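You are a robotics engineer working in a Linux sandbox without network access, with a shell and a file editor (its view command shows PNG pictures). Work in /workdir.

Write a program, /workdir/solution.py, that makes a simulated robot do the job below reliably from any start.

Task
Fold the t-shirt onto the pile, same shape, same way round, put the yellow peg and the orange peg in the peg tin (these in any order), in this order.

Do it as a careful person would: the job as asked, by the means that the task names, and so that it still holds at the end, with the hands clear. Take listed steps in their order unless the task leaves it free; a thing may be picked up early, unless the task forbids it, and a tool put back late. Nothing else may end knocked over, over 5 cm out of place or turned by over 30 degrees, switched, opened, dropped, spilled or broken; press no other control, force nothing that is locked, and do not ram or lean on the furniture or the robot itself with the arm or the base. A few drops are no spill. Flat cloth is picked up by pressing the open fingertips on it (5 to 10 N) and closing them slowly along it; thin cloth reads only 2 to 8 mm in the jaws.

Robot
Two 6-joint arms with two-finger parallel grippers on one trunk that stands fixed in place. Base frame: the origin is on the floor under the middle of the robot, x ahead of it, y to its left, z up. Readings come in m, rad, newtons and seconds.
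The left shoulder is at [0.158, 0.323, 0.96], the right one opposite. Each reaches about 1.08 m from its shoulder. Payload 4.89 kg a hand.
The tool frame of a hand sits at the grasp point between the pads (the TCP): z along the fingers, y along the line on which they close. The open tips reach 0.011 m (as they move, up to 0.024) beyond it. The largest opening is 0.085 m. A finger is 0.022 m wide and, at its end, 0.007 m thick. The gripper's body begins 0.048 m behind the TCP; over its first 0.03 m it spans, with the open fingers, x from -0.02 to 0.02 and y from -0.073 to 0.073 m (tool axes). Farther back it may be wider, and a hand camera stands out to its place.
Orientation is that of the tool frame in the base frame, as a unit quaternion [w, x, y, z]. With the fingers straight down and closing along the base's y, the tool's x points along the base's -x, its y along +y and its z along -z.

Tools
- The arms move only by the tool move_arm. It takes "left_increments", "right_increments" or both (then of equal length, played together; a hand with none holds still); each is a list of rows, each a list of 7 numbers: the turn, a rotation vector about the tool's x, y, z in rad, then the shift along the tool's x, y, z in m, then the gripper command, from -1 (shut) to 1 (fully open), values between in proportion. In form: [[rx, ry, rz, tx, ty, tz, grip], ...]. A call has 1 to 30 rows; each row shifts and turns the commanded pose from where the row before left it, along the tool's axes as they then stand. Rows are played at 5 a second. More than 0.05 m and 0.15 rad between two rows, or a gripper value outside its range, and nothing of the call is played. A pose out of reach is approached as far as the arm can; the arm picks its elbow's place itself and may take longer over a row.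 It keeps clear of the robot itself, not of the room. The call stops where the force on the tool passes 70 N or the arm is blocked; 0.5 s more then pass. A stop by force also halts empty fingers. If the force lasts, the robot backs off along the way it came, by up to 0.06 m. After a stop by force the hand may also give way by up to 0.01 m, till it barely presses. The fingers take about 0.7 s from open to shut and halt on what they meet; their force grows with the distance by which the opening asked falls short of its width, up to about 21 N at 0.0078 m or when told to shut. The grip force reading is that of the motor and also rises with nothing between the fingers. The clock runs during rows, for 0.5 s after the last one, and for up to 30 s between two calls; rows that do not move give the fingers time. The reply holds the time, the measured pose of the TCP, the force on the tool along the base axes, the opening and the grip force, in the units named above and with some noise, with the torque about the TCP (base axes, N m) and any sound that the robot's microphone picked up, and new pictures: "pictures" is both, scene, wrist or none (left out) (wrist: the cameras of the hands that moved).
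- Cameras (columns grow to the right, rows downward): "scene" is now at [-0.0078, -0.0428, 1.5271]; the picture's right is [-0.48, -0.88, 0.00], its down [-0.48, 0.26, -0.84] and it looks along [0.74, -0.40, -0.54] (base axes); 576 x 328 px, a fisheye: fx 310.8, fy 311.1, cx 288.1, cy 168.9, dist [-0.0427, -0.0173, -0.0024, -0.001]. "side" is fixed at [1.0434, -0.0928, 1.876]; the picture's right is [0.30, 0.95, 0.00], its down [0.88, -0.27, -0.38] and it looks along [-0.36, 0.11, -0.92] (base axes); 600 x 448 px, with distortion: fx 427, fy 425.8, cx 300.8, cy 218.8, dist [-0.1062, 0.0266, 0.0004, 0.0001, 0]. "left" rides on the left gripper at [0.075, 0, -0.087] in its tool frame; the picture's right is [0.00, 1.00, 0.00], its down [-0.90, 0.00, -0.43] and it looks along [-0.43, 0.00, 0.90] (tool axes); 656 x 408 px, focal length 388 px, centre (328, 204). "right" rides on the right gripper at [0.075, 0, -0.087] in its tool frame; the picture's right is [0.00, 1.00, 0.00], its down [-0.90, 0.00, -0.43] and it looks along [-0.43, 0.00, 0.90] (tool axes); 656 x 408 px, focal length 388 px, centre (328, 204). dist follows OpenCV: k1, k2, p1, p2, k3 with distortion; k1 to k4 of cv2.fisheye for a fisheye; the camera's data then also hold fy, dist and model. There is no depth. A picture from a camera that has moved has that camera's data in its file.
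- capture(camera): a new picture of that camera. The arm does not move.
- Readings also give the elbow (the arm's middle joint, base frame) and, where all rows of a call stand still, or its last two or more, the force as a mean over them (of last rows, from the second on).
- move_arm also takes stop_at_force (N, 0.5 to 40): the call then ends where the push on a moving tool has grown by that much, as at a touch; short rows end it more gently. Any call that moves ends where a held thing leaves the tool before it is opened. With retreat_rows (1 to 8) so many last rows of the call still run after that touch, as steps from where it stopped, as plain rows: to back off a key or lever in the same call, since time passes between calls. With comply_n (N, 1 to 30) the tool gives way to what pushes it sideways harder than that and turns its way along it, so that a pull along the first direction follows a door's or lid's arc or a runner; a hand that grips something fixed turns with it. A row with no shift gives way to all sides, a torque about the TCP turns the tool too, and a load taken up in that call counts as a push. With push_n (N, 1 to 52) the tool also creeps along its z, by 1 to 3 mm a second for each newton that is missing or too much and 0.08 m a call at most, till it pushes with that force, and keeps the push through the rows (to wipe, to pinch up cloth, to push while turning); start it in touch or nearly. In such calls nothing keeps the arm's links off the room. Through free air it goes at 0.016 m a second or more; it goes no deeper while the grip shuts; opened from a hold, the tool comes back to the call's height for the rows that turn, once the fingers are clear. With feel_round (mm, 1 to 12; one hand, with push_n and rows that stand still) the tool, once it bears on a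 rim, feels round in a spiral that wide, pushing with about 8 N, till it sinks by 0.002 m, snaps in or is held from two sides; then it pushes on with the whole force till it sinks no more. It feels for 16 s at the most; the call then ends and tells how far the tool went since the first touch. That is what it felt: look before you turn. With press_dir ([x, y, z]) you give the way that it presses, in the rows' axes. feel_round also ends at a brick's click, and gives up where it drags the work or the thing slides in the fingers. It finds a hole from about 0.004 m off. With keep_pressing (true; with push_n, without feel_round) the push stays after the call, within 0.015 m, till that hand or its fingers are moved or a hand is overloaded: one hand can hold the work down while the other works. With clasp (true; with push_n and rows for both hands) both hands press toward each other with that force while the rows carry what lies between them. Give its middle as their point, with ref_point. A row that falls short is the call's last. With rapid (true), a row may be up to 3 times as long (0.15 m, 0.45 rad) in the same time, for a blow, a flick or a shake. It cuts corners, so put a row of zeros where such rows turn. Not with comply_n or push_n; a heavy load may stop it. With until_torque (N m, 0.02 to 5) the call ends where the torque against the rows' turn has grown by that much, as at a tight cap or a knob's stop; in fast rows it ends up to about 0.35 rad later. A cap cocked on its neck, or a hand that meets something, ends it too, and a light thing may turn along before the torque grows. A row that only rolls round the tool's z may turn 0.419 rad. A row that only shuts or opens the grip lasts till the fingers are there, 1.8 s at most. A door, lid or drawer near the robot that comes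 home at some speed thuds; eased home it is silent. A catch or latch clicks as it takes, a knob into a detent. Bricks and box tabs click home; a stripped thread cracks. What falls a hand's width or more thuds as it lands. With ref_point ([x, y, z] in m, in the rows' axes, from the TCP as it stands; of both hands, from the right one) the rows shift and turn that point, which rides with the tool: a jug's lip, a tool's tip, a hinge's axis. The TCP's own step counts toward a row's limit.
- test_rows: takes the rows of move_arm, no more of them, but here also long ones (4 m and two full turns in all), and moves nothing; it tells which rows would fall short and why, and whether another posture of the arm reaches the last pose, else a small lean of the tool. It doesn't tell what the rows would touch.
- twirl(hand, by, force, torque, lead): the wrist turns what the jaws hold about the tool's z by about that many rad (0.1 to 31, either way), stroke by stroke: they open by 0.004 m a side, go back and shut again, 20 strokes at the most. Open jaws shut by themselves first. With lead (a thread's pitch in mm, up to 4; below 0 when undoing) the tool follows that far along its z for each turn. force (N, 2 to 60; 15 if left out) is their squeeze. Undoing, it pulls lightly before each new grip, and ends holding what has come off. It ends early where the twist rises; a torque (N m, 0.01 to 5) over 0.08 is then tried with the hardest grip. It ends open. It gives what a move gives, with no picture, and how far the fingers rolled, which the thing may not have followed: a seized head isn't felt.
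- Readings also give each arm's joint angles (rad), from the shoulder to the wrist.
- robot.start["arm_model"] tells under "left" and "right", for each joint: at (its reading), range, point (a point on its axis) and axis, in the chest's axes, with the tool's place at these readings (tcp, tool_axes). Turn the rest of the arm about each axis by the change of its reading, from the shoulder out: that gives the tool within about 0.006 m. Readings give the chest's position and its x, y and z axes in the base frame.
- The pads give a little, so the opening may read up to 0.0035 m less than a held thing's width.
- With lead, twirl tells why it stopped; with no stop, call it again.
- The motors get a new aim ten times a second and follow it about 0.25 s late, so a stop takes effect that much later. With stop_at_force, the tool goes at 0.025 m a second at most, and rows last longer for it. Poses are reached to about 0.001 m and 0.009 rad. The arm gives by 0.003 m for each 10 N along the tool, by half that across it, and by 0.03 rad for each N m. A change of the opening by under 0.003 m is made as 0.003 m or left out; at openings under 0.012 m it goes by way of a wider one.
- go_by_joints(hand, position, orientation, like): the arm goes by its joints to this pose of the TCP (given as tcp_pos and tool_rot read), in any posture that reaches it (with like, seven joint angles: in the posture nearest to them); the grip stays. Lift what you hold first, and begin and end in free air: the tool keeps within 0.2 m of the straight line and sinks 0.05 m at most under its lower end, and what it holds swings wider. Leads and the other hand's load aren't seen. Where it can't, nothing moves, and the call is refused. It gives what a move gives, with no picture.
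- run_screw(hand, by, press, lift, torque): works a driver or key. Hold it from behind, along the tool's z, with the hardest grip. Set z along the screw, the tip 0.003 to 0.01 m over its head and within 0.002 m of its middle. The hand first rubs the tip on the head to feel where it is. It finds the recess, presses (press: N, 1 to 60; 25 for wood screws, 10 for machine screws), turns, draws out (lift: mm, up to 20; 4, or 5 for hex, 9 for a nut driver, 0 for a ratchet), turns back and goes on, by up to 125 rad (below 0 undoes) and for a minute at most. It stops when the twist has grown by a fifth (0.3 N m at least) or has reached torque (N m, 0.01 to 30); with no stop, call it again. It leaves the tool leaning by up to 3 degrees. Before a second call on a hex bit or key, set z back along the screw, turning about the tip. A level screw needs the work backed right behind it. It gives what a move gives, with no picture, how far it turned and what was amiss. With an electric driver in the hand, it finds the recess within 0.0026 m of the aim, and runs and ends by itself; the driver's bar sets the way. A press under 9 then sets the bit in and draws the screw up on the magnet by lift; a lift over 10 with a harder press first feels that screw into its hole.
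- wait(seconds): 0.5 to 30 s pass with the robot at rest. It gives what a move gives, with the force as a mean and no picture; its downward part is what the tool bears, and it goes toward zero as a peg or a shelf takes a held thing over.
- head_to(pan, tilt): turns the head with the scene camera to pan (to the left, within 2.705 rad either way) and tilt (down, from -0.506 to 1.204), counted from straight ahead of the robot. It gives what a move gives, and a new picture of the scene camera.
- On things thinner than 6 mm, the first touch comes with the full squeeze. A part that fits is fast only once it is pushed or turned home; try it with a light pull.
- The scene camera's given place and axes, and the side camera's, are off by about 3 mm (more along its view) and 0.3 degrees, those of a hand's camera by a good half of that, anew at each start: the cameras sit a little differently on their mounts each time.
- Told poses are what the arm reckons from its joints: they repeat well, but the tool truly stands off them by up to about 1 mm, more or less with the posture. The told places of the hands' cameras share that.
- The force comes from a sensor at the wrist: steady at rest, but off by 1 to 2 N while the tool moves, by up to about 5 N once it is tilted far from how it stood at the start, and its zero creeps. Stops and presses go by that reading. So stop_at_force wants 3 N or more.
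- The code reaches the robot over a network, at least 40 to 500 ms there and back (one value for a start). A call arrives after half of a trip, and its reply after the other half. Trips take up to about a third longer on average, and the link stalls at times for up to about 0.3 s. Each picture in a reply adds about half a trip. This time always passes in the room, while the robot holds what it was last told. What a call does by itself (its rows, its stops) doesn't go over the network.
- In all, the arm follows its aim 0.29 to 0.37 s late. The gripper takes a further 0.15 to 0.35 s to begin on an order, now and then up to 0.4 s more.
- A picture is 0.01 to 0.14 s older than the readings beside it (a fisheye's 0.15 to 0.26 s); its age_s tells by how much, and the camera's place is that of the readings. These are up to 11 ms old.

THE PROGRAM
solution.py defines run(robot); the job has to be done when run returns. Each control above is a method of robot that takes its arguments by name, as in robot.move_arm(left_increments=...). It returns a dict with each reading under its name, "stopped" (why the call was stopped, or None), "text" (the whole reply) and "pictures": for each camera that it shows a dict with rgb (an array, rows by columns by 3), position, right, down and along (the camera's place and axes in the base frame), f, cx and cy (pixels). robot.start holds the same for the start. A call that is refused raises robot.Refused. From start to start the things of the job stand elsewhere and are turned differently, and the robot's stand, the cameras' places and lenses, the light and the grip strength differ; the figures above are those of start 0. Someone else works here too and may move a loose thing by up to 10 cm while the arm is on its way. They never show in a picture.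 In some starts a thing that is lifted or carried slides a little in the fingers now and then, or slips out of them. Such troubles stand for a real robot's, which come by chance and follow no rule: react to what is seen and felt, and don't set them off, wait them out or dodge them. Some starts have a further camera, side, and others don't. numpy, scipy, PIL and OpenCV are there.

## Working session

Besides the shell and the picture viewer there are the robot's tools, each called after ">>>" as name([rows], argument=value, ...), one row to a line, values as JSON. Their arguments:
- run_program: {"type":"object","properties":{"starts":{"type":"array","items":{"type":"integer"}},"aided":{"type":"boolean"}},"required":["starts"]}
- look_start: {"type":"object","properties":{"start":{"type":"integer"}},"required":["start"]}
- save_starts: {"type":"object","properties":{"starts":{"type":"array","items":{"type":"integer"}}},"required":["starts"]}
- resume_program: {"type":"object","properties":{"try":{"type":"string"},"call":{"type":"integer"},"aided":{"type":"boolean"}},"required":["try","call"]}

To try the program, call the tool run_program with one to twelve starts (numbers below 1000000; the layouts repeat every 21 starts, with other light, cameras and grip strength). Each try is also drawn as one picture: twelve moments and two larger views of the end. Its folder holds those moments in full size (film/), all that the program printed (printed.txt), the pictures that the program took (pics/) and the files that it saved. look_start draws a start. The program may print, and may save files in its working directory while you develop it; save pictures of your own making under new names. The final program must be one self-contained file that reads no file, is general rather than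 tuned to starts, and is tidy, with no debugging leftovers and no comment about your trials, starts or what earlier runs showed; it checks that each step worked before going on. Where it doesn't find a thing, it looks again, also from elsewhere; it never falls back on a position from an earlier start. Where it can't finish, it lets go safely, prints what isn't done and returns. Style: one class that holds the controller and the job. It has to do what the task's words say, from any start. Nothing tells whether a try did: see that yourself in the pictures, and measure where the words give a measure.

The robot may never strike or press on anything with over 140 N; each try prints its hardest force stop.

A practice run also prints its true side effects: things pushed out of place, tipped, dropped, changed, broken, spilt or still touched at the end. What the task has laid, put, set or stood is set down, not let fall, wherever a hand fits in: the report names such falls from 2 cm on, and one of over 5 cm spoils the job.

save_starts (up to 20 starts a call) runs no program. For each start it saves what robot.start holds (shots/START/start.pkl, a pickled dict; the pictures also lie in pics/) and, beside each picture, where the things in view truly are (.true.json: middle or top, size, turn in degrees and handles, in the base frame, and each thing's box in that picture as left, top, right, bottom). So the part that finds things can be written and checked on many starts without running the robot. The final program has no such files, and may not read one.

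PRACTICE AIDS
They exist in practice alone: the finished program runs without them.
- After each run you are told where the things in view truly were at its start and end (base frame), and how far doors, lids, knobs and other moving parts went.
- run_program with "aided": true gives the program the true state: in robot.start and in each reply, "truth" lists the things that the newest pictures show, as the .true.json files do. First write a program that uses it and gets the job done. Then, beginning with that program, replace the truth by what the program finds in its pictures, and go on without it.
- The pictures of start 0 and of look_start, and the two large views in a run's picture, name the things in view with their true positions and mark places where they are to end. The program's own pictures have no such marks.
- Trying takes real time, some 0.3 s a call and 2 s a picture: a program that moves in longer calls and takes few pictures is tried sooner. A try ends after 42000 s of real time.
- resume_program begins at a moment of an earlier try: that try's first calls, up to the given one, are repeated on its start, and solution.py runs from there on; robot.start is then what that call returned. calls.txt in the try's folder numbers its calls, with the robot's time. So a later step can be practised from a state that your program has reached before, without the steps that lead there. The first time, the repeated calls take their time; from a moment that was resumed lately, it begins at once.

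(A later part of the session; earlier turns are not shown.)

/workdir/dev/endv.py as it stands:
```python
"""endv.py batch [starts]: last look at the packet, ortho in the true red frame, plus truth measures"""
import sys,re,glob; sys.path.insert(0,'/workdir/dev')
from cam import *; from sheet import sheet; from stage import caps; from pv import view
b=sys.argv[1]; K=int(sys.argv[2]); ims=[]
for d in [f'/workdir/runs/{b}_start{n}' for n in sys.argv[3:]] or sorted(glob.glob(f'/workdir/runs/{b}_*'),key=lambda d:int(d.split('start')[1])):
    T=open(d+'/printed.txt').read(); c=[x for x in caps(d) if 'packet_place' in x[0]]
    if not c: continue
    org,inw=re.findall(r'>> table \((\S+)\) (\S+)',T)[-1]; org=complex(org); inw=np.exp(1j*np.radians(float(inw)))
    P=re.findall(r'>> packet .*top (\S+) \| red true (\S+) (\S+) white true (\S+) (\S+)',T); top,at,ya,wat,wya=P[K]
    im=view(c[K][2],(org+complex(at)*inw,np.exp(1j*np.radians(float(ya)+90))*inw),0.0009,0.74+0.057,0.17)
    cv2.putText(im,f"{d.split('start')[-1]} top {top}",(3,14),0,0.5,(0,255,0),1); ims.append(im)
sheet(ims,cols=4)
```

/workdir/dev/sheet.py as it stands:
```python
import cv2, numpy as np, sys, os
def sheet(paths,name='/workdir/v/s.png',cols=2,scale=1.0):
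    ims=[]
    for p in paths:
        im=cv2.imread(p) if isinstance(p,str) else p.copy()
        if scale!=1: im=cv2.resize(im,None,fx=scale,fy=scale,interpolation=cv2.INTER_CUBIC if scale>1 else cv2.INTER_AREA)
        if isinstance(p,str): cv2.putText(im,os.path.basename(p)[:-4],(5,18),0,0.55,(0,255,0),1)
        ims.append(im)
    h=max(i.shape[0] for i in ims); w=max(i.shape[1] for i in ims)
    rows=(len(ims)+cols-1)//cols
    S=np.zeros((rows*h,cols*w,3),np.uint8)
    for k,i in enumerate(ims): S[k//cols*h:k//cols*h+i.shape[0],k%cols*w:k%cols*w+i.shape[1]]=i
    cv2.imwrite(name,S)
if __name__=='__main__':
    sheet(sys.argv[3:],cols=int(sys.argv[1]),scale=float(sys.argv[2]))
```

```bash
cd /workdir; for n in 7 13 6 0 10 20; do echo "== $n"; grep -v 'stops so far' runs/013_start$n/printed.txt | grep -A1 -E 'clamp_open_end|measure_table|fold line' | grep -v '^--' | cut -c1-230; done
```

```text
== 7
[4 6.7|20] move_arm touch<measure_table<measure_table 9 R l: -0.195+0.421j z0.300 F[-0.4 -0.6  0.7] o0.0852 r: 0.130-0.741j z0.031 F[-0.2  0.1  0.2] o0.0
[5 9.0|25] move_arm touch<measure_table<measure_table 2  r: 0.130-0.741j z-0.000 F[-0.6  0.6  1.8] o0.0
   ! stopped in row 2 (right hand): the force on the tool changed by as much as was asked; the commanded pose now lies on the row's line, as far along as the tool got
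[6 13.0|37] move_arm measure_table<measure_table<fold_shirt 16 R l: -0.197+0.420j z0.300 F[ 0.  -0.6 -0.4] o0.0852 r: -0.035+0.150j z-0.017 F[-4.7 -2.4  3.4] o0.0
[7 15.2|42] move_arm measure_table<measure_table<fold_shirt 2  r: -0.007+0.150j z-0.018 F[-6.2 -2.   3.1] o0.0
   ! stopped in row 2 (right hand): the force on the tool changed by as much as was asked; the commanded pose now lies on the row's line, as far along as the tool got
[8 16.9|46] move_arm measure_table<measure_table<fold_shirt 5  r: -0.035+0.150j z0.151 F[-4.9 -1.8  2.6] o0.0
[8 16.9|46] >> edge shift -0.0042+0.0000j z 0.7400
[71 147.3|2095] >> fold line 0.167+0.174j 181.7 true 0.074+0.081j -0 corners -0.010-0.076j -0.018+0.221j 0.104+0.248j 0.021-0.081j neck -0.027+0.091j top 0.775
[72 150.3|2102] move_arm clamp_open_end<clamp_open_end<fold_onto_pile 10 R r: -0.072+0.165j z-0.018 F[-4.9 -2.3  3.5] o0.0831 PICS right
[73 154.3|2176] move_arm clamp_open_end<clamp_open_end<fold_onto_pile 17  r: 0.001+0.167j z0.008 F[-5.3 -2.1  3.8] o0.0045 PICS right
   ! stopped in row 15 (right hand): the held thing left the tool; the commanded pose is now the measured one
[73 154.3|2176] >> MOVE FELL SHORT clamp_open_end
[73 154.3|2176] >> RELEASE
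[74 154.3|2184] capture snap<release<clamp_open_end left 
[75 154.3|2190] capture snap<release<clamp_open_end right 
[76 156.6|2251] move_arm let_go<release<release 5  l: 0.069+0.180j z0.402 F[-0.4 -0.3  0.5] o0.0351 r: -0.061+0.165j z0.081 F[-4.8 -2.3  3.3] o0.0351 PICS right left
[78 159.2|2298] >> fold line 0.154+0.181j 184.8 true 0.066+0.082j -0 corners -0.011-0.076j -0.014+0.216j 0.086+0.254j 0.020-0.080j neck -0.022+0.085j top 0.774
[79 162.1|2306] move_arm clamp_open_end<clamp_open_end<fold_onto_pile 10 R r: -0.072+0.161j z-0.018 F[-5.2 -2.3  3.2] o0.0849 PICS right
[80 166.4|2398] move_arm clamp_open_end<clamp_open_end<fold_onto_pile 17  r: 0.008+0.167j z-0.014 F[ 13.    5.9 -39.4] o0.0357 PICS right
[80 166.4|2398] >> clamp 0.0357
[89 187.6|3156] >> fold line 0.146+0.196j 187.7 true 0.065+0.089j -0 corners -0.006-0.072j -0.009+0.217j 0.080+0.259j 0.028-0.074j neck -0.021+0.084j top 0.773
[90 190.6|3166] move_arm clamp_open_end<clamp_open_end<fold_onto_pile 10 R r: -0.072+0.161j z-0.025 F[-4.8 -2.2  3.3] o0.0849 PICS right
[91 194.8|3275] move_arm clamp_open_end<clamp_open_end<fold_onto_pile 17  r: 0.006+0.171j z-0.015 F[  6.9   2.8 -28.9] o0.0357 PICS right
[91 194.8|3275] >> clamp 0.0357
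== 13
[4 9.5|32] move_arm touch<measure_table<measure_table 9 R l: -0.289+0.418j z0.300 F[-0.3  0.1 -0.6] o0.0851 r: 0.121-0.691j z0.031 F[0.  0.1 0.1] o0.0
[5 12.1|41] move_arm touch<measure_table<measure_table 2  r: 0.120-0.690j z-0.001 F[-0.3  0.3  0.8] o0.0
   ! stopped in row 2 (right hand): the force on the tool changed by as much as was asked; the commanded pose now lies on the row's line, as far along as the tool got
[6 16.5|53] move_arm measure_table<measure_table<fold_shirt 17 R l: -0.290+0.420j z0.300 F[-0.2  0.  -0.4] o0.0851 r: -0.034+0.300j z-0.020 F[-1.6  0.7  0.4] o0.0
[7 18.5|57] move_arm measure_table<measure_table<fold_shirt 2  r: -0.010+0.300j z-0.018 F[-1.6  0.5  0.4] o0.0
   ! right hand out of reach, approached as far as the arm can: row 1 (row 1: the arm would meet the robot's body; short by 0.005 m and 0.0 rad)
[8 20.5|63] move_arm measure_table<measure_table<fold_shirt 5  r: -0.035+0.300j z0.150 F[-1.6  0.9  0.1] o0.0
[8 20.5|63] >> edge shift -0.0069-0.0000j z 0.7400
[82 193.9|2120] >> fold line 0.173+0.315j 180.3 true 0.072+0.232j -0 corners -0.008+0.063j -0.007+0.373j 0.018+0.398j 0.019+0.059j neck -0.015+0.244j top 0.766
[83 197.6|2130] move_arm clamp_open_end<clamp_open_end<fold_onto_pile 11 R r: -0.073+0.312j z-0.017 F[-1.   0.4 -0.1] o0.0833 PICS right
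[84 202.1|2211] move_arm clamp_open_end<clamp_open_end<fold_onto_pile 17  r: -0.007+0.315j z0.009 F[-1.5  0.  -0.3] o0.0024 PICS right
[85 205.2|2285] move_arm clamp_open_end<clamp_open_end<fold_onto_pile 10  r: -0.064+0.314j z-0.024 F[-1.3  0.1 -0.1] o0.0851 PICS right
[86 209.5|2387] move_arm clamp_open_end<clamp_open_end<fold_onto_pile 16  r: -0.007+0.314j z0.008 F[-1.1  0.3 -0.2] o0.0035 PICS right
[87 212.6|2475] move_arm clamp_open_end<clamp_open_end<fold_onto_pile 10  r: -0.064+0.314j z-0.013 F[-1.2  0.4 -0.1] o0.0851 PICS right
[88 216.9|2594] move_arm clamp_open_end<clamp_open_end<fold_onto_pile 16  r: -0.006+0.314j z0.009 F[-1.4  0.3  0. ] o0.0028 PICS right
[88 216.9|2594] >> clamp 0.0028
== 6
[4 8.7|28] move_arm touch<measure_table<measure_table 8 R l: -0.243+0.421j z0.299 F[0.3 0.  0.1] o0.0853 r: 0.090-0.690j z0.030 F[ 0.  -0.8  0.8] o0.0
[5 11.1|37] move_arm touch<measure_table<measure_table 2  r: 0.090-0.691j z0.000 F[-0.1  0.4  1.3] o0.0
   ! stopped in row 2 (right hand): the force on the tool changed by as much as was asked; the commanded pose now lies on the row's line, as far along as the tool got
[6 15.2|50] move_arm measure_table<measure_table<fold_shirt 16 R l: -0.244+0.420j z0.301 F[0.1 0.2 0. ] o0.0853 r: -0.035+0.215j z-0.017 F[-0.1  2.   3.6] o0.0
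[7 17.7|58] move_arm measure_table<measure_table<fold_shirt 2  r: -0.003+0.215j z-0.017 F[-1.1  1.6  2.5] o0.0
   ! stopped in row 2 (right hand): the force on the tool changed by as much as was asked; the commanded pose now lies on the row's line, as far along as the tool got
[8 19.5|65] move_arm measure_table<measure_table<fold_shirt 5  r: -0.035+0.215j z0.150 F[-0.2  2.   2.8] o0.0
[8 19.5|65] >> edge shift -0.0002-0.0000j z 0.7400
[86 193.7|2147] >> fold line 0.168+0.234j 180.9 true 0.071+0.147j 0 corners -0.011-0.017j -0.021+0.288j 0.059+0.312j 0.045-0.036j neck -0.028+0.159j top 0.769
[87 197.0|2155] move_arm clamp_open_end<clamp_open_end<fold_onto_pile 10 R r: -0.078+0.231j z-0.017 F[-0.2  1.9  3.7] o0.0844 PICS right
[88 201.4|2242] move_arm clamp_open_end<clamp_open_end<fold_onto_pile 17  r: -0.004+0.232j z0.008 F[0.3 1.7 3.7] o0.004 PICS right
[89 204.4|2318] move_arm clamp_open_end<clamp_open_end<fold_onto_pile 10  r: -0.063+0.230j z-0.024 F[-0.1  2.1  3.8] o0.0853 PICS right
[90 208.6|2418] move_arm clamp_open_end<clamp_open_end<fold_onto_pile 16  r: -0.004+0.232j z0.008 F[0.3 1.7 4.3] o0.004 PICS right
[91 211.5|2508] move_arm clamp_open_end<clamp_open_end<fold_onto_pile 10  r: -0.062+0.231j z-0.013 F[0.  1.6 4.1] o0.0853 PICS right
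[92 215.8|2623] move_arm clamp_open_end<clamp_open_end<fold_onto_pile 16  r: -0.005+0.232j z0.007 F[0.3 1.8 4.1] o0.004 PICS right
[92 215.8|2623] >> clamp 0.004
== 0
[4 7.0|21] move_arm touch<measure_table<measure_table 8 R l: -0.237+0.421j z0.300 F[-0.6 -0.2  0.1] o0.0852 r: 0.070-0.731j z0.030 F[-0.1 -0.3  0.5] o0.0
[5 9.3|26] move_arm touch<measure_table<measure_table 2  r: 0.070-0.730j z-0.000 F[-0.4 -0.3  1.4] o0.0
   ! stopped in row 2 (right hand): the force on the tool changed by as much as was asked; the commanded pose now lies on the row's line, as far along as the tool got
[6 13.3|37] move_arm measure_table<measure_table<fold_shirt 16 R l: -0.237+0.420j z0.300 F[-0.3 -0.6 -0.2] o0.0852 r: -0.035+0.209j z-0.016 F[-0.8  1.2  2.2] o0.0
[7 16.0|42] move_arm measure_table<measure_table<fold_shirt 2  r: 0.002+0.210j z-0.016 F[-1.4  1.6  1.5] o0.0
   ! stopped in row 2 (right hand): the force on the tool changed by as much as was asked; the commanded pose now lies on the row's line, as far along as the tool got
[8 17.8|49] move_arm measure_table<measure_table<fold_shirt 5  r: -0.035+0.211j z0.149 F[-0.6  1.7  2.1] o0.0
[8 17.8|49] >> edge shift 0.0054-0.0000j z 0.7400
[82 189.7|2052] >> fold line 0.176+0.220j 178.9 true 0.070+0.138j 0 corners -0.009-0.031j -0.017+0.286j 0.069+0.329j 0.008-0.015j neck -0.025+0.147j top 0.774
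[83 192.8|2061] move_arm clamp_open_end<clamp_open_end<fold_onto_pile 10 R r: -0.073+0.223j z-0.019 F[-0.8  1.   2.5] o0.0844 PICS right
[84 197.2|2130] move_arm clamp_open_end<clamp_open_end<fold_onto_pile 17  r: -0.002+0.223j z0.008 F[-0.8  1.3  2.2] o0.004 PICS right
[85 200.2|2212] move_arm clamp_open_end<clamp_open_end<fold_onto_pile 10  r: -0.061+0.225j z-0.024 F[-0.7  1.4  1.9] o0.0848 PICS right
[86 204.3|2311] move_arm clamp_open_end<clamp_open_end<fold_onto_pile 16  r: -0.003+0.223j z0.007 F[-0.2  1.2  2.4] o0.004 PICS right
[87 207.3|2390] move_arm clamp_open_end<clamp_open_end<fold_onto_pile 10  r: -0.061+0.225j z-0.012 F[-0.7  1.2  1.9] o0.0852 PICS right
[88 211.4|2512] move_arm clamp_open_end<clamp_open_end<fold_onto_pile 16  r: -0.003+0.223j z0.008 F[-0.7  1.3  2.4] o0.004 PICS right
[88 211.4|2512] >> clamp 0.004
== 10
[4 6.9|24] move_arm touch<measure_table<measure_table 8 R l: -0.140+0.420j z0.300 F[0.4 0.4 0.3] o0.0851 r: 0.150-0.651j z0.031 F[-0.1 -0.3  0.4] o0.0
[5 9.3|29] move_arm touch<measure_table<measure_table 2  r: 0.150-0.651j z-0.000 F[0.5 0.7 1.2] o0.0
   ! stopped in row 2 (right hand): the force on the tool changed by as much as was asked; the commanded pose now lies on the row's line, as far along as the tool got
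[6 13.1|40] move_arm measure_table<measure_table<fold_shirt 15 R l: -0.140+0.420j z0.299 F[0.8 0.2 0.7] o0.0851 r: -0.035+0.080j z-0.020 F[2.5 2.6 1.5] o0.0
[7 15.8|46] move_arm measure_table<measure_table<fold_shirt 2  r: 0.002+0.080j z-0.019 F[1.7 2.2 0.9] o0.0
   ! stopped in row 2 (right hand): the force on the tool changed by as much as was asked; the commanded pose now lies on the row's line, as far along as the tool got
[8 17.6|52] move_arm measure_table<measure_table<fold_shirt 5  r: -0.035+0.081j z0.149 F[2.2 2.3 0.4] o0.0
[8 17.6|52] >> edge shift 0.0048+0.0000j z 0.7400
[57 132.3|1941] >> fold line 0.168+0.089j 181.2 true 0.071+0.009j 0 corners -0.013-0.150j -0.013+0.155j 0.094+0.175j 0.048-0.200j neck -0.027+0.023j top 0.769
[58 135.5|1949] move_arm clamp_open_end<clamp_open_end<fold_onto_pile 10 R r: -0.074+0.082j z-0.019 F[2.9 2.3 1.3] o0.0832 PICS right
[59 139.8|2021] move_arm clamp_open_end<clamp_open_end<fold_onto_pile 17  r: -0.001+0.083j z0.006 F[2.8 2.1 1.5] o0.005 PICS right
[59 139.8|2021] >> clamp 0.005
== 20
[4 7.8|25] move_arm touch<measure_table<measure_table 8 R l: -0.145+0.420j z0.300 F[0.3 0.2 0.1] o0.0853 r: 0.089-0.710j z0.030 F[ 0.3  0.3 -0.4] o0.0
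[5 10.1|31] move_arm touch<measure_table<measure_table 2  r: 0.089-0.710j z-0.000 F[-0.3  0.6  1. ] o0.0
   ! stopped in row 2 (right hand): the force on the tool changed by as much as was asked; the commanded pose now lies on the row's line, as far along as the tool got
[6 13.8|46] move_arm measure_table<measure_table<fold_shirt 15 R l: -0.144+0.420j z0.300 F[ 0.3  0.4 -0.2] o0.0853 r: -0.035+0.084j z-0.017 F[-0.9 -2.   1.5] o0.0
[7 16.0|53] move_arm measure_table<measure_table<fold_shirt 2  r: -0.003+0.085j z-0.016 F[-2.2 -1.8  1.1] o0.0
   ! stopped in row 2 (right hand): the force on the tool changed by as much as was asked; the commanded pose now lies on the row's line, as far along as the tool got
[8 17.7|59] move_arm measure_table<measure_table<fold_shirt 5  r: -0.035+0.085j z0.150 F[-0.7 -2.   0.9] o0.0
[8 17.7|59] >> edge shift -0.0004-0.0000j z 0.7400
[71 151.8|2155] >> fold line 0.174+0.101j 179.2 true 0.073+0.016j 0 corners -0.015-0.153j -0.019+0.156j 0.030+0.167j 0.019-0.146j neck -0.029+0.033j top 0.764
[72 154.7|2163] move_arm clamp_open_end<clamp_open_end<fold_onto_pile 10 R r: -0.075+0.104j z-0.018 F[-1.3 -1.8  0.9] o0.0833 PICS right
[73 158.8|2250] move_arm clamp_open_end<clamp_open_end<fold_onto_pile 17  r: -0.003+0.103j z0.008 F[-0.5 -1.9  0.8] o0.0044 PICS right
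[73 158.8|2250] >> clamp 0.0044
```

```bash
cd /workdir; python3 dev/stage.py 013 'clamp_open_end.*CAMright' 0,1,3,5 4 0.72 13 6 0 10 20 7; python3 -c "
import cv2; print(cv2.imread('v/s.png').shape)"
```

```text
(1470, 1888, 3)
```

View /workdir/v/s.png

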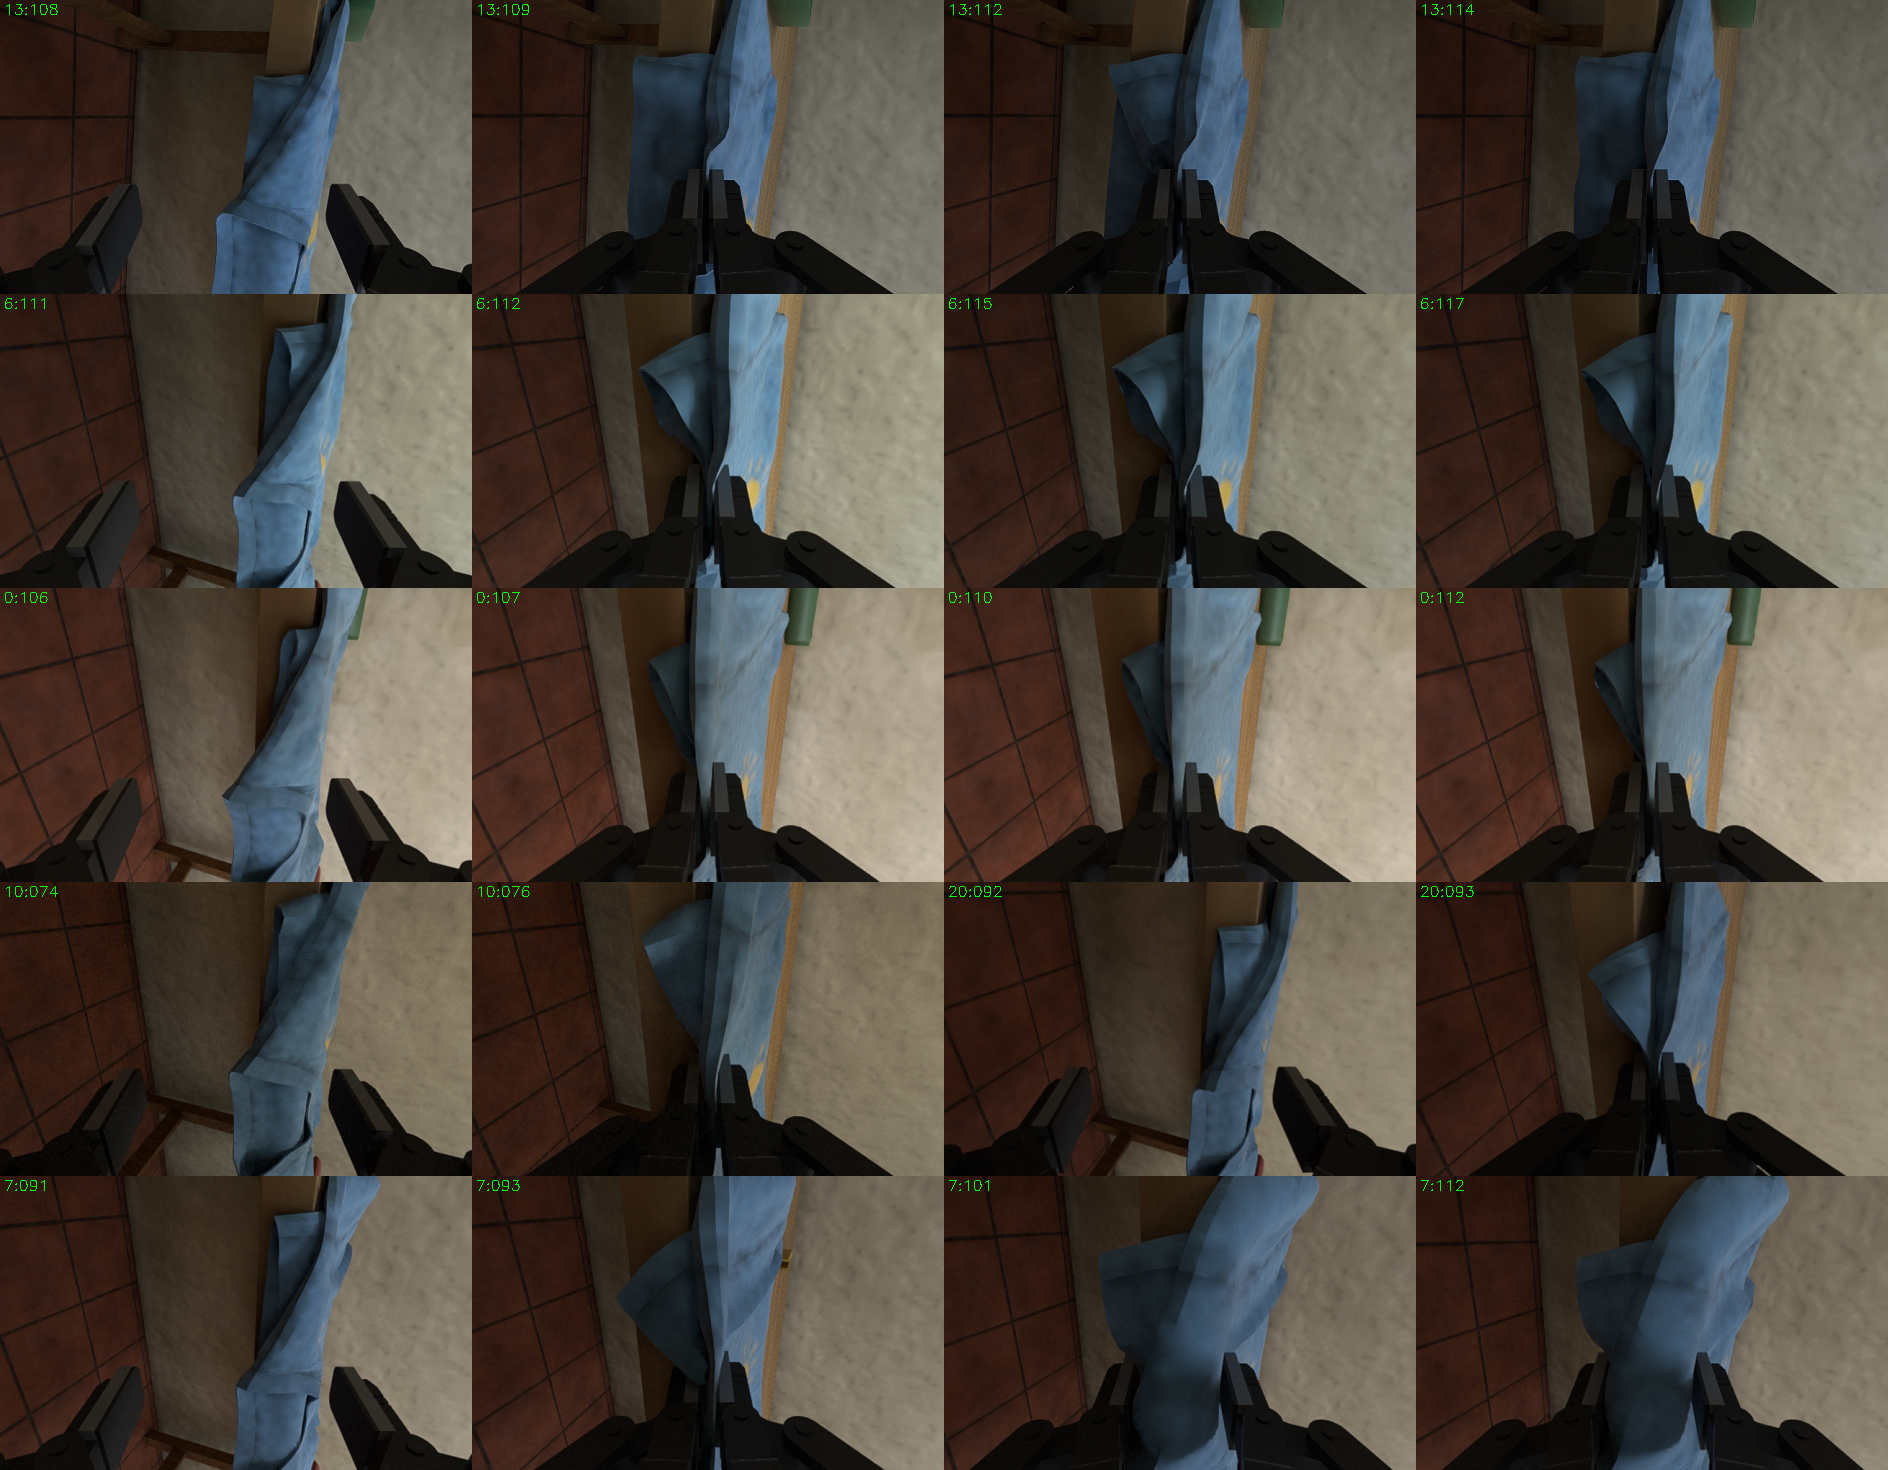

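```bash
cd /workdir; python3 dev/endv.py 013 0 6 15 35 37 13 0 3 19 20 10; for n in 9 6 15 35 37 13 0 3 19 20 10 7; do echo -n "$n: "; grep '>> table' runs/013_start$n/printed.txt | tail -1 | cut -d'>' -f3; done
```

```text
9:  table (0.43091112627830935-0.42365817349320056j) -44.513727434444164
6:  table (0.7011374957025898-0.0020390921673894137j) -0.16663072016691047
15:  table (0.7014325013264484-0.001048580360660864j) -0.08565212515576405
35:  table (0.6014761009967601-0.0005847899068828008j) -0.0557062582422423
37:  table (0.6504840610040779-0.0056175848593778815j) -0.49479444854878146
13:  table (0.7439636925911339+0.0019866903534099182j) 0.15300303362784354
0:  table (0.7011321575199653-0.002360452548844406j) -0.19289296088047211
3:  table (0.7013057626393303-0.0009173913553134252j) -0.07494965197798661
19:  table (0.601969242425496-2.562825358365005e-05j) -0.002439311948614613
20:  table (0.6010348280756129-0.003542440827713606j) -0.33769184237475447
10:  table (0.6006430108104052-0.005205131447304035j) -0.49650889651425184
7:  table (0.6514677571408908+1.8096783217667633e-05j) 0.001591589590587512
```

View /workdir/v/s.png

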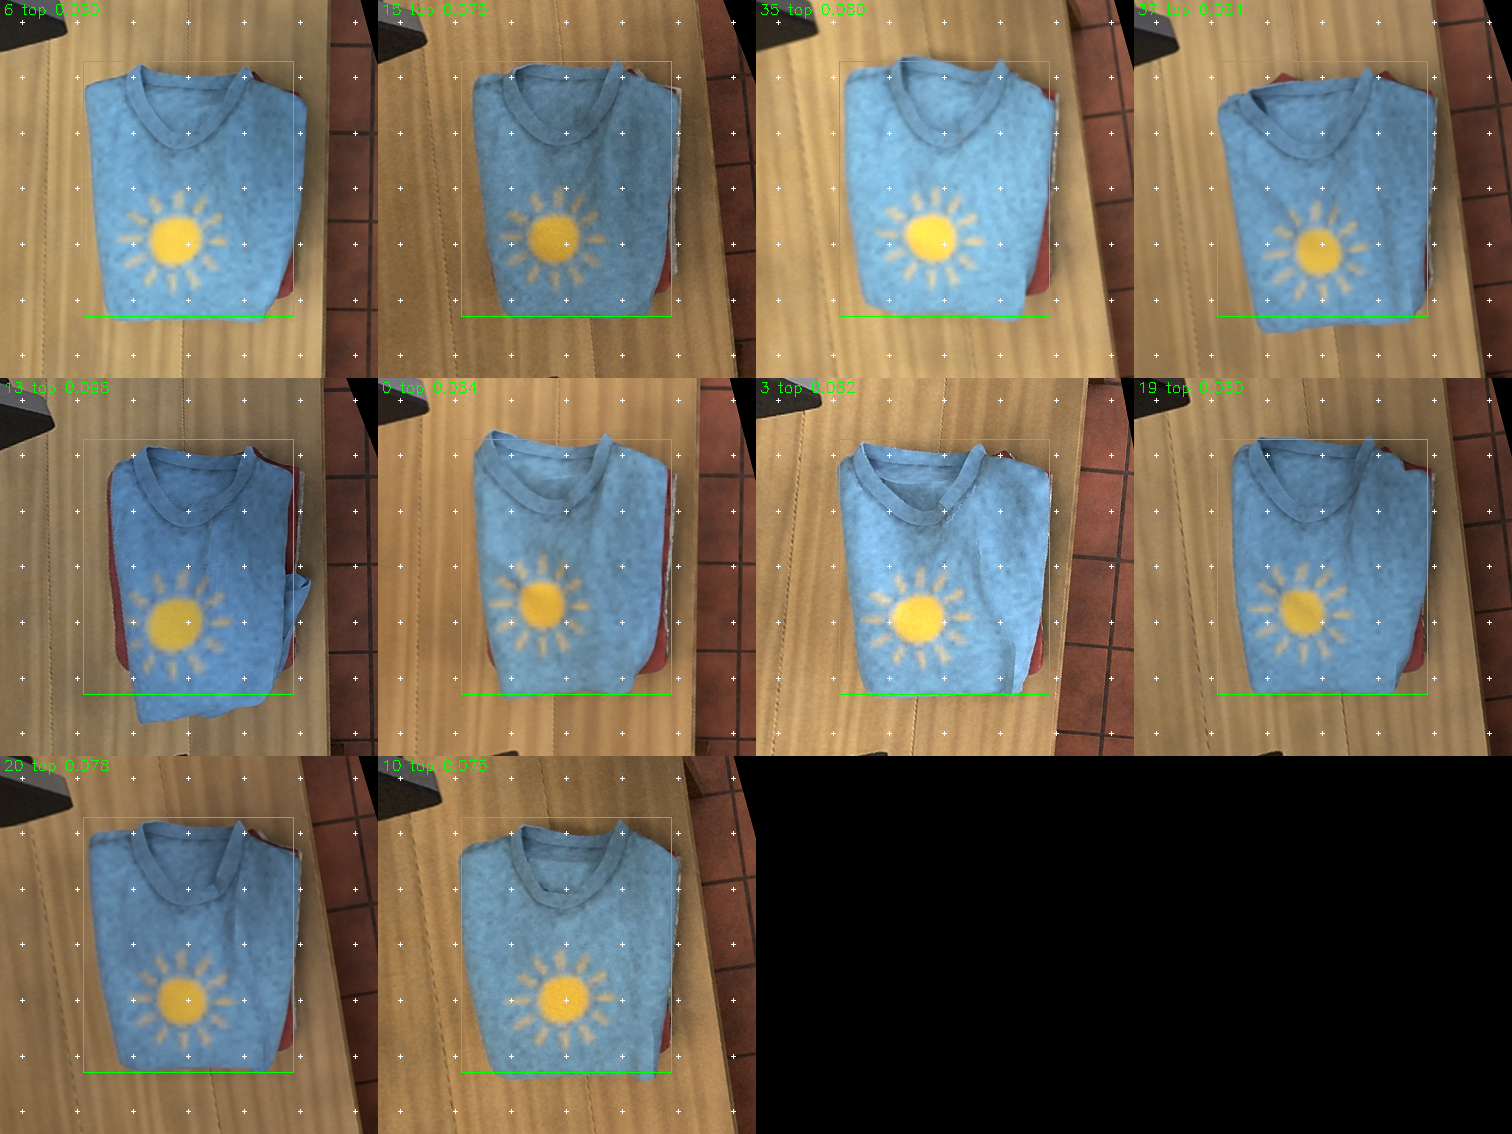

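>>> save_starts(starts=[40,41,42,43,44,45,46,47,48,49,50,51,52,53,54,55,56,57,58,59])

```text
shots/40: start.pkl, pics/000_scene.true.json, pics/000_right.true.json, pics/000_left.true.json, pics/000_side.true.json
shots/41: start.pkl, pics/000_scene.true.json, pics/000_right.true.json, pics/000_left.true.json, pics/000_side.true.json
shots/42: start.pkl, pics/000_scene.true.json, pics/000_right.true.json, pics/000_left.true.json, pics/000_side.true.json
shots/43: start.pkl, pics/000_scene.true.json, pics/000_right.true.json, pics/000_left.true.json, pics/000_side.true.json
shots/44: start.pkl, pics/000_scene.true.json, pics/000_right.true.json, pics/000_left.true.json, pics/000_side.true.json
shots/45: start.pkl, pics/000_scene.true.json, pics/000_right.true.json, pics/000_left.true.json, pics/000_side.true.json
shots/46: start.pkl, pics/000_scene.true.json, pics/000_right.true.json, pics/000_left.true.json, pics/000_side.true.json
shots/47: start.pkl, pics/000_scene.true.json, pics/000_right.true.json, pics/000_left.true.json, pics/000_side.true.json
shots/48: start.pkl, pics/000_scene.true.json, pics/000_right.true.json, pics/000_left.true.json, pics/000_side.true.json
shots/49: start.pkl, pics/000_scene.true.json, pics/000_right.true.json, pics/000_left.true.json, pics/000_side.true.json
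shots/50: start.pkl, pics/000_scene.true.json, pics/000_right.true.json, pics/000_left.true.json, pics/000_side.true.json
shots/51: start.pkl, pics/000_scene.true.json, pics/000_right.true.json, pics/000_left.true.json, pics/000_side.true.json
shots/52: start.pkl, pics/000_scene.true.json, pics/000_right.true.json, pics/000_left.true.json, pics/000_side.true.json
shots/53: start.pkl, pics/000_scene.true.json, pics/000_right.true.json, pics/000_left.true.json, pics/000_side.true.json
shots/54: start.pkl, pics/000_scene.true.json, pics/000_right.true.json, pics/000_left.true.json, pics/000_side.true.json
shots/55: start.pkl, pics/000_scene.true.json, pics/000_right.true.json, pics/000_left.true.json, pics/000_side.true.json
shots/56: start.pkl, pics/000_scene.true.json, pics/000_right.true.json, pics/000_left.true.json, pics/000_side.true.json
shots/57: start.pkl, pics/000_scene.true.json, pics/000_right.true.json, pics/000_left.true.json, pics/000_side.true.json
shots/58: start.pkl, pics/000_scene.true.json, pics/000_right.true.json, pics/000_left.true.json, pics/000_side.true.json
shots/59: start.pkl, pics/000_scene.true.json, pics/000_right.true.json, pics/000_left.true.json, pics/000_side.true.json
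```

```bash
cd /workdir; for n in 6 15 35 37 13 0 3 19 20 10 7; do echo "== $n"; grep -v 'stops so far' runs/013_start$n/printed.txt | grep -E 'move_arm (pinch|carry_cloth|fold_onto)' | sed -E 's/^\[([0-9]+) [^]]*\] move_arm ([a-z_]+)<([a-z_]+).* l: .* o([0-9.]+) r: .* o([0-9.]+).*/\2<\3 \4 \5/; s/^\[([0-9]+) [^]]*\] move_arm ([a-z_]+)<([a-z_]+).* o([0-9.]+).*/\2<\3 \4/' | awk '$2<0.02{printf "%s %s %s | ", substr($1,1,1) substr($1,index($1,"<"),4),$2,$3} END{print ""}'; grep -c '>> push' runs/013_start$n/printed.txt; grep '   !' runs/013_start$n/printed.txt | grep -v -E 'changed by as much|stops so far' | cut -c1-200; done
```

```text
== 6
p<spr 0.004 0.0044 | c<spr 0.004 0.0044 | c<spr 0.004 0.0044 | p<str 0.0027 0.0036 | c<str 0.0027 0.0036 | c<str 0.0027 0.0036 | p<hal 0.0032 0.0032 | c<hal 0.0032 0.0032 | c<hal 0.0032 0.0032 | p<fol 0.0036  | c<fol 0.0036 0.004 | f<fol 0.0036 0.004 | 
6
== 15
p<spr 0.0039 0.0045 | c<spr 0.0039 0.0045 | c<spr 0.0039 0.0045 | p<str 0.0027 0.0045 | c<str 0.0027 0.0045 | c<str 0.0027 0.0045 | p<hal 0.0039 0.0033 | c<hal 0.0039 0.0033 | c<hal 0.0039 0.0033 | p<fol 0.0024  | c<fol 0.0024 0.0039 | f<fol 0.0024 0.0039 | 
9
== 35
p<spr 0.004 0.004 | c<spr 0.004 0.0036 | c<spr 0.004 0.0036 | p<str 0.0032 0.0027 | c<str 0.0032 0.0027 | c<str 0.0032 0.0027 | p<hal 0.004 0.0027 | c<hal 0.004 0.0027 | c<hal 0.004 0.0027 | p<fol 0.0023  | c<fol 0.0023 0.004 | f<fol 0.0023 0.004 | 
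9
== 37
p<spr 0.0044 0.0044 | c<spr 0.0044 0.004 | c<spr 0.0044 0.004 | p<str 0.0024 0.0028 | c<str 0.0024 0.0028 | c<str 0.0024 0.0028 | p<hal 0.0032 0.0032 | c<hal 0.0032 0.0032 | c<hal 0.0032 0.0032 | p<fol 0.004  | c<fol 0.0036 0.004 | f<fol 0.0036 0.004 | 
9
== 13
p<spr 0.0038 0.0038 | c<spr 0.0035 0.0035 | c<spr 0.0035 0.0035 | p<str 0.0032 0.0046 | c<str 0.0032 0.0046 | c<str 0.0032 0.0046 | p<hal 0.0028 0.0032 | c<hal 0.0028 0.0032 | c<hal 0.0028 0.0032 | p<fol 0.0046  | c<fol 0.0038 0.0028 | f<fol 0.0038 0.0028 | 
10
   ! right hand out of reach, approached as far as the arm can: row 1 (row 1: the arm would meet the robot's body; short by 0.005 m and 0.0 rad)
== 0
p<spr 0.0043 0.0043 | c<spr 0.0048 0.004 | c<spr 0.0043 0.004 | p<str 0.0032 0.0053 | c<str 0.0029 0.0048 | c<str 0.0029 0.0053 | p<hal 0.0036 0.0032 | c<hal 0.0036 0.0032 | c<hal 0.0036 0.0032 | p<fol 0.0024  | c<fol 0.0024 0.004 | f<fol 0.0024 0.004 | 
8
== 3
p<spr 0.0052 0.0039 | c<spr 0.0052 0.0039 | c<spr 0.0052 0.0039 | p<str 0.0031 0.0044 | c<str 0.0031 0.0044 | c<str 0.0031 0.0044 | p<hal 0.0036 0.0036 | c<hal 0.0036 0.0036 | c<hal 0.0036 0.0036 | p<fol 0.0031  | c<fol 0.0031 0.0039 | f<fol 0.0031 0.0039 | 
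6
== 19
p<spr 0.004 0.004 | c<spr 0.004 0.004 | c<spr 0.004 0.004 | p<str 0.0032 0.0061 | c<str 0.0032 0.0061 | c<str 0.0032 0.0061 | p<hal 0.0032 0.0035 | c<hal 0.0032 0.0035 | c<hal 0.0032 0.0035 | p<fol 0.0024  | c<fol 0.0024 0.0045 | f<fol 0.0024 0.0045 | f<fol 0.0195 0.0851 | f<fol 0.0195  | 
9
== 20
p<spr 0.0041 0.0065 | c<spr 0.0041 0.0061 | c<spr 0.0041 0.0061 | p<str 0.0041 0.0048 | c<str 0.0041 0.0048 | c<str 0.0037 0.0048 | p<hal 0.0037 0.0031 | c<hal 0.0037 0.0031 | c<hal 0.0037 0.0031 | p<fol 0.0024  | c<fol 0.0024 0.0044 | f<fol 0.0024 0.0044 | 
6
== 10
p<spr 0.0043 0.0053 | c<spr 0.0043 0.005 | c<spr 0.0043 0.005 | p<str 0.004 0.0036 | c<str 0.004 0.0036 | c<str 0.004 0.0036 | p<hal 0.0033 0.004 | c<hal 0.0033 0.004 | c<hal 0.0033 0.004 | p<fol 0.0056  | c<fol 0.0053 0.005 | f<fol 0.0053 0.005 | 
8
== 7
p<spr 0.0036 0.0048 | c<spr 0.0036 0.0045 | c<spr 0.0036 0.0045 | p<str 0.0021 0.0033 | c<str 0.0021 0.0033 | c<str 0.0021 0.0033 | p<hal 0.0036 0.0036 | c<hal 0.0036 0.0036 | c<hal 0.0036 0.0036 | p<fol 0.0021  | c<fol 0.0021 0.036 | c<fol 0.0021 0.0351 | p<fol 0.0036  | c<fol 0.0036 0.0357 | c<fol 0.0036 0.0351 | 
6
   ! stopped in row 15 (right hand): the held thing left the tool; the commanded pose is now the measured one
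   ! stopped in row 2 (right hand): the force on the tool passed its limit at 108 N (the readings are from after the stop); the commanded pose is now the measured one
   ! stopped in row 3 (right hand): the force on the tool passed its limit at 85 N (the readings are from after the stop); the commanded pose is now the measured one
```

```bash
cd /workdir; diff src/main.py src/main_013.py && echo same; ls shots | wc -l; grep -n "def clamp_open_end" -A32 src/main.py | head -80
```

```text
same
60
935:    def clamp_open_end(self, line):
936-        """With the right hand, scoop up the halved shirt's layers where they hang over the edge, and clamp them."""
937-        collar = self.unit(line.yaw)
938-
939-        def jaws(depth, height, width, swing):
940-            """The pose that has the lower fingertip at this depth and height."""
941-            depth += width / 2 * np.cos(CLAMP_LEAN) - 0.011 * np.sin(swing)
942-            return Pose(line.at + (depth - line.at.real) / collar.real * collar, height + width / 2 * np.sin(CLAMP_LEAN),
943-                        line.yaw - 1.5 * np.pi + swing, -CLAMP_LEAN * collar * self.unit(swing), width)
944-
945-        swing = max(np.arange(0, 25, 3) * DEG,
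946-                    key=lambda swing: min(self.spare_reach("right", jaws(-0.004, -0.065, FULL_OPENING, swing)), 0.01))
947-
948-        def at(depth, height, width=FULL_OPENING, rows=1):
949-            return {"right": jaws(depth, height, width, swing), "rows": rows}
950-
951-        self.move(*self.travel({"right": at(-0.09, -0.057)["right"]}, 0.14), {"rows": 1})
952-        for attempt, low in enumerate((-0.057, -0.064, -0.052)):
953-            if attempt:
954-                self.move(at(-0.004, 0.002, rows=4), {"rows": 1}, at(-0.075, 0.0), at(-0.075, low), {"rows": 1})
955-            if not self.move(at(-0.03, low), at(-0.004, low, rows=2), at(-0.004, 0.002, rows=4),
956-                             at(-0.003, 0.008, 0.0, 6), {"rows": 3}):
957-                break
958-            if self.opening("right") > (3.55 if attempt < 2 else 1) * LAYER:
959-                return True
960-        self.release()
961-        return False
962-
963-    def fold_onto_pile(self):
964-        """Lift the halved shirt by one fold line and lay it on the pile to and fro, so that both sides go under."""
965-        line = self.fold_line()
966-        waist = Pose(line.at + 0.02 * self.unit(line.yaw), 0.0, line.yaw - np.pi, 0j, PINCH_WIDTH)
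967-        if not (self.clamp_open_end(line) and self.pinch({"left": waist})):
```

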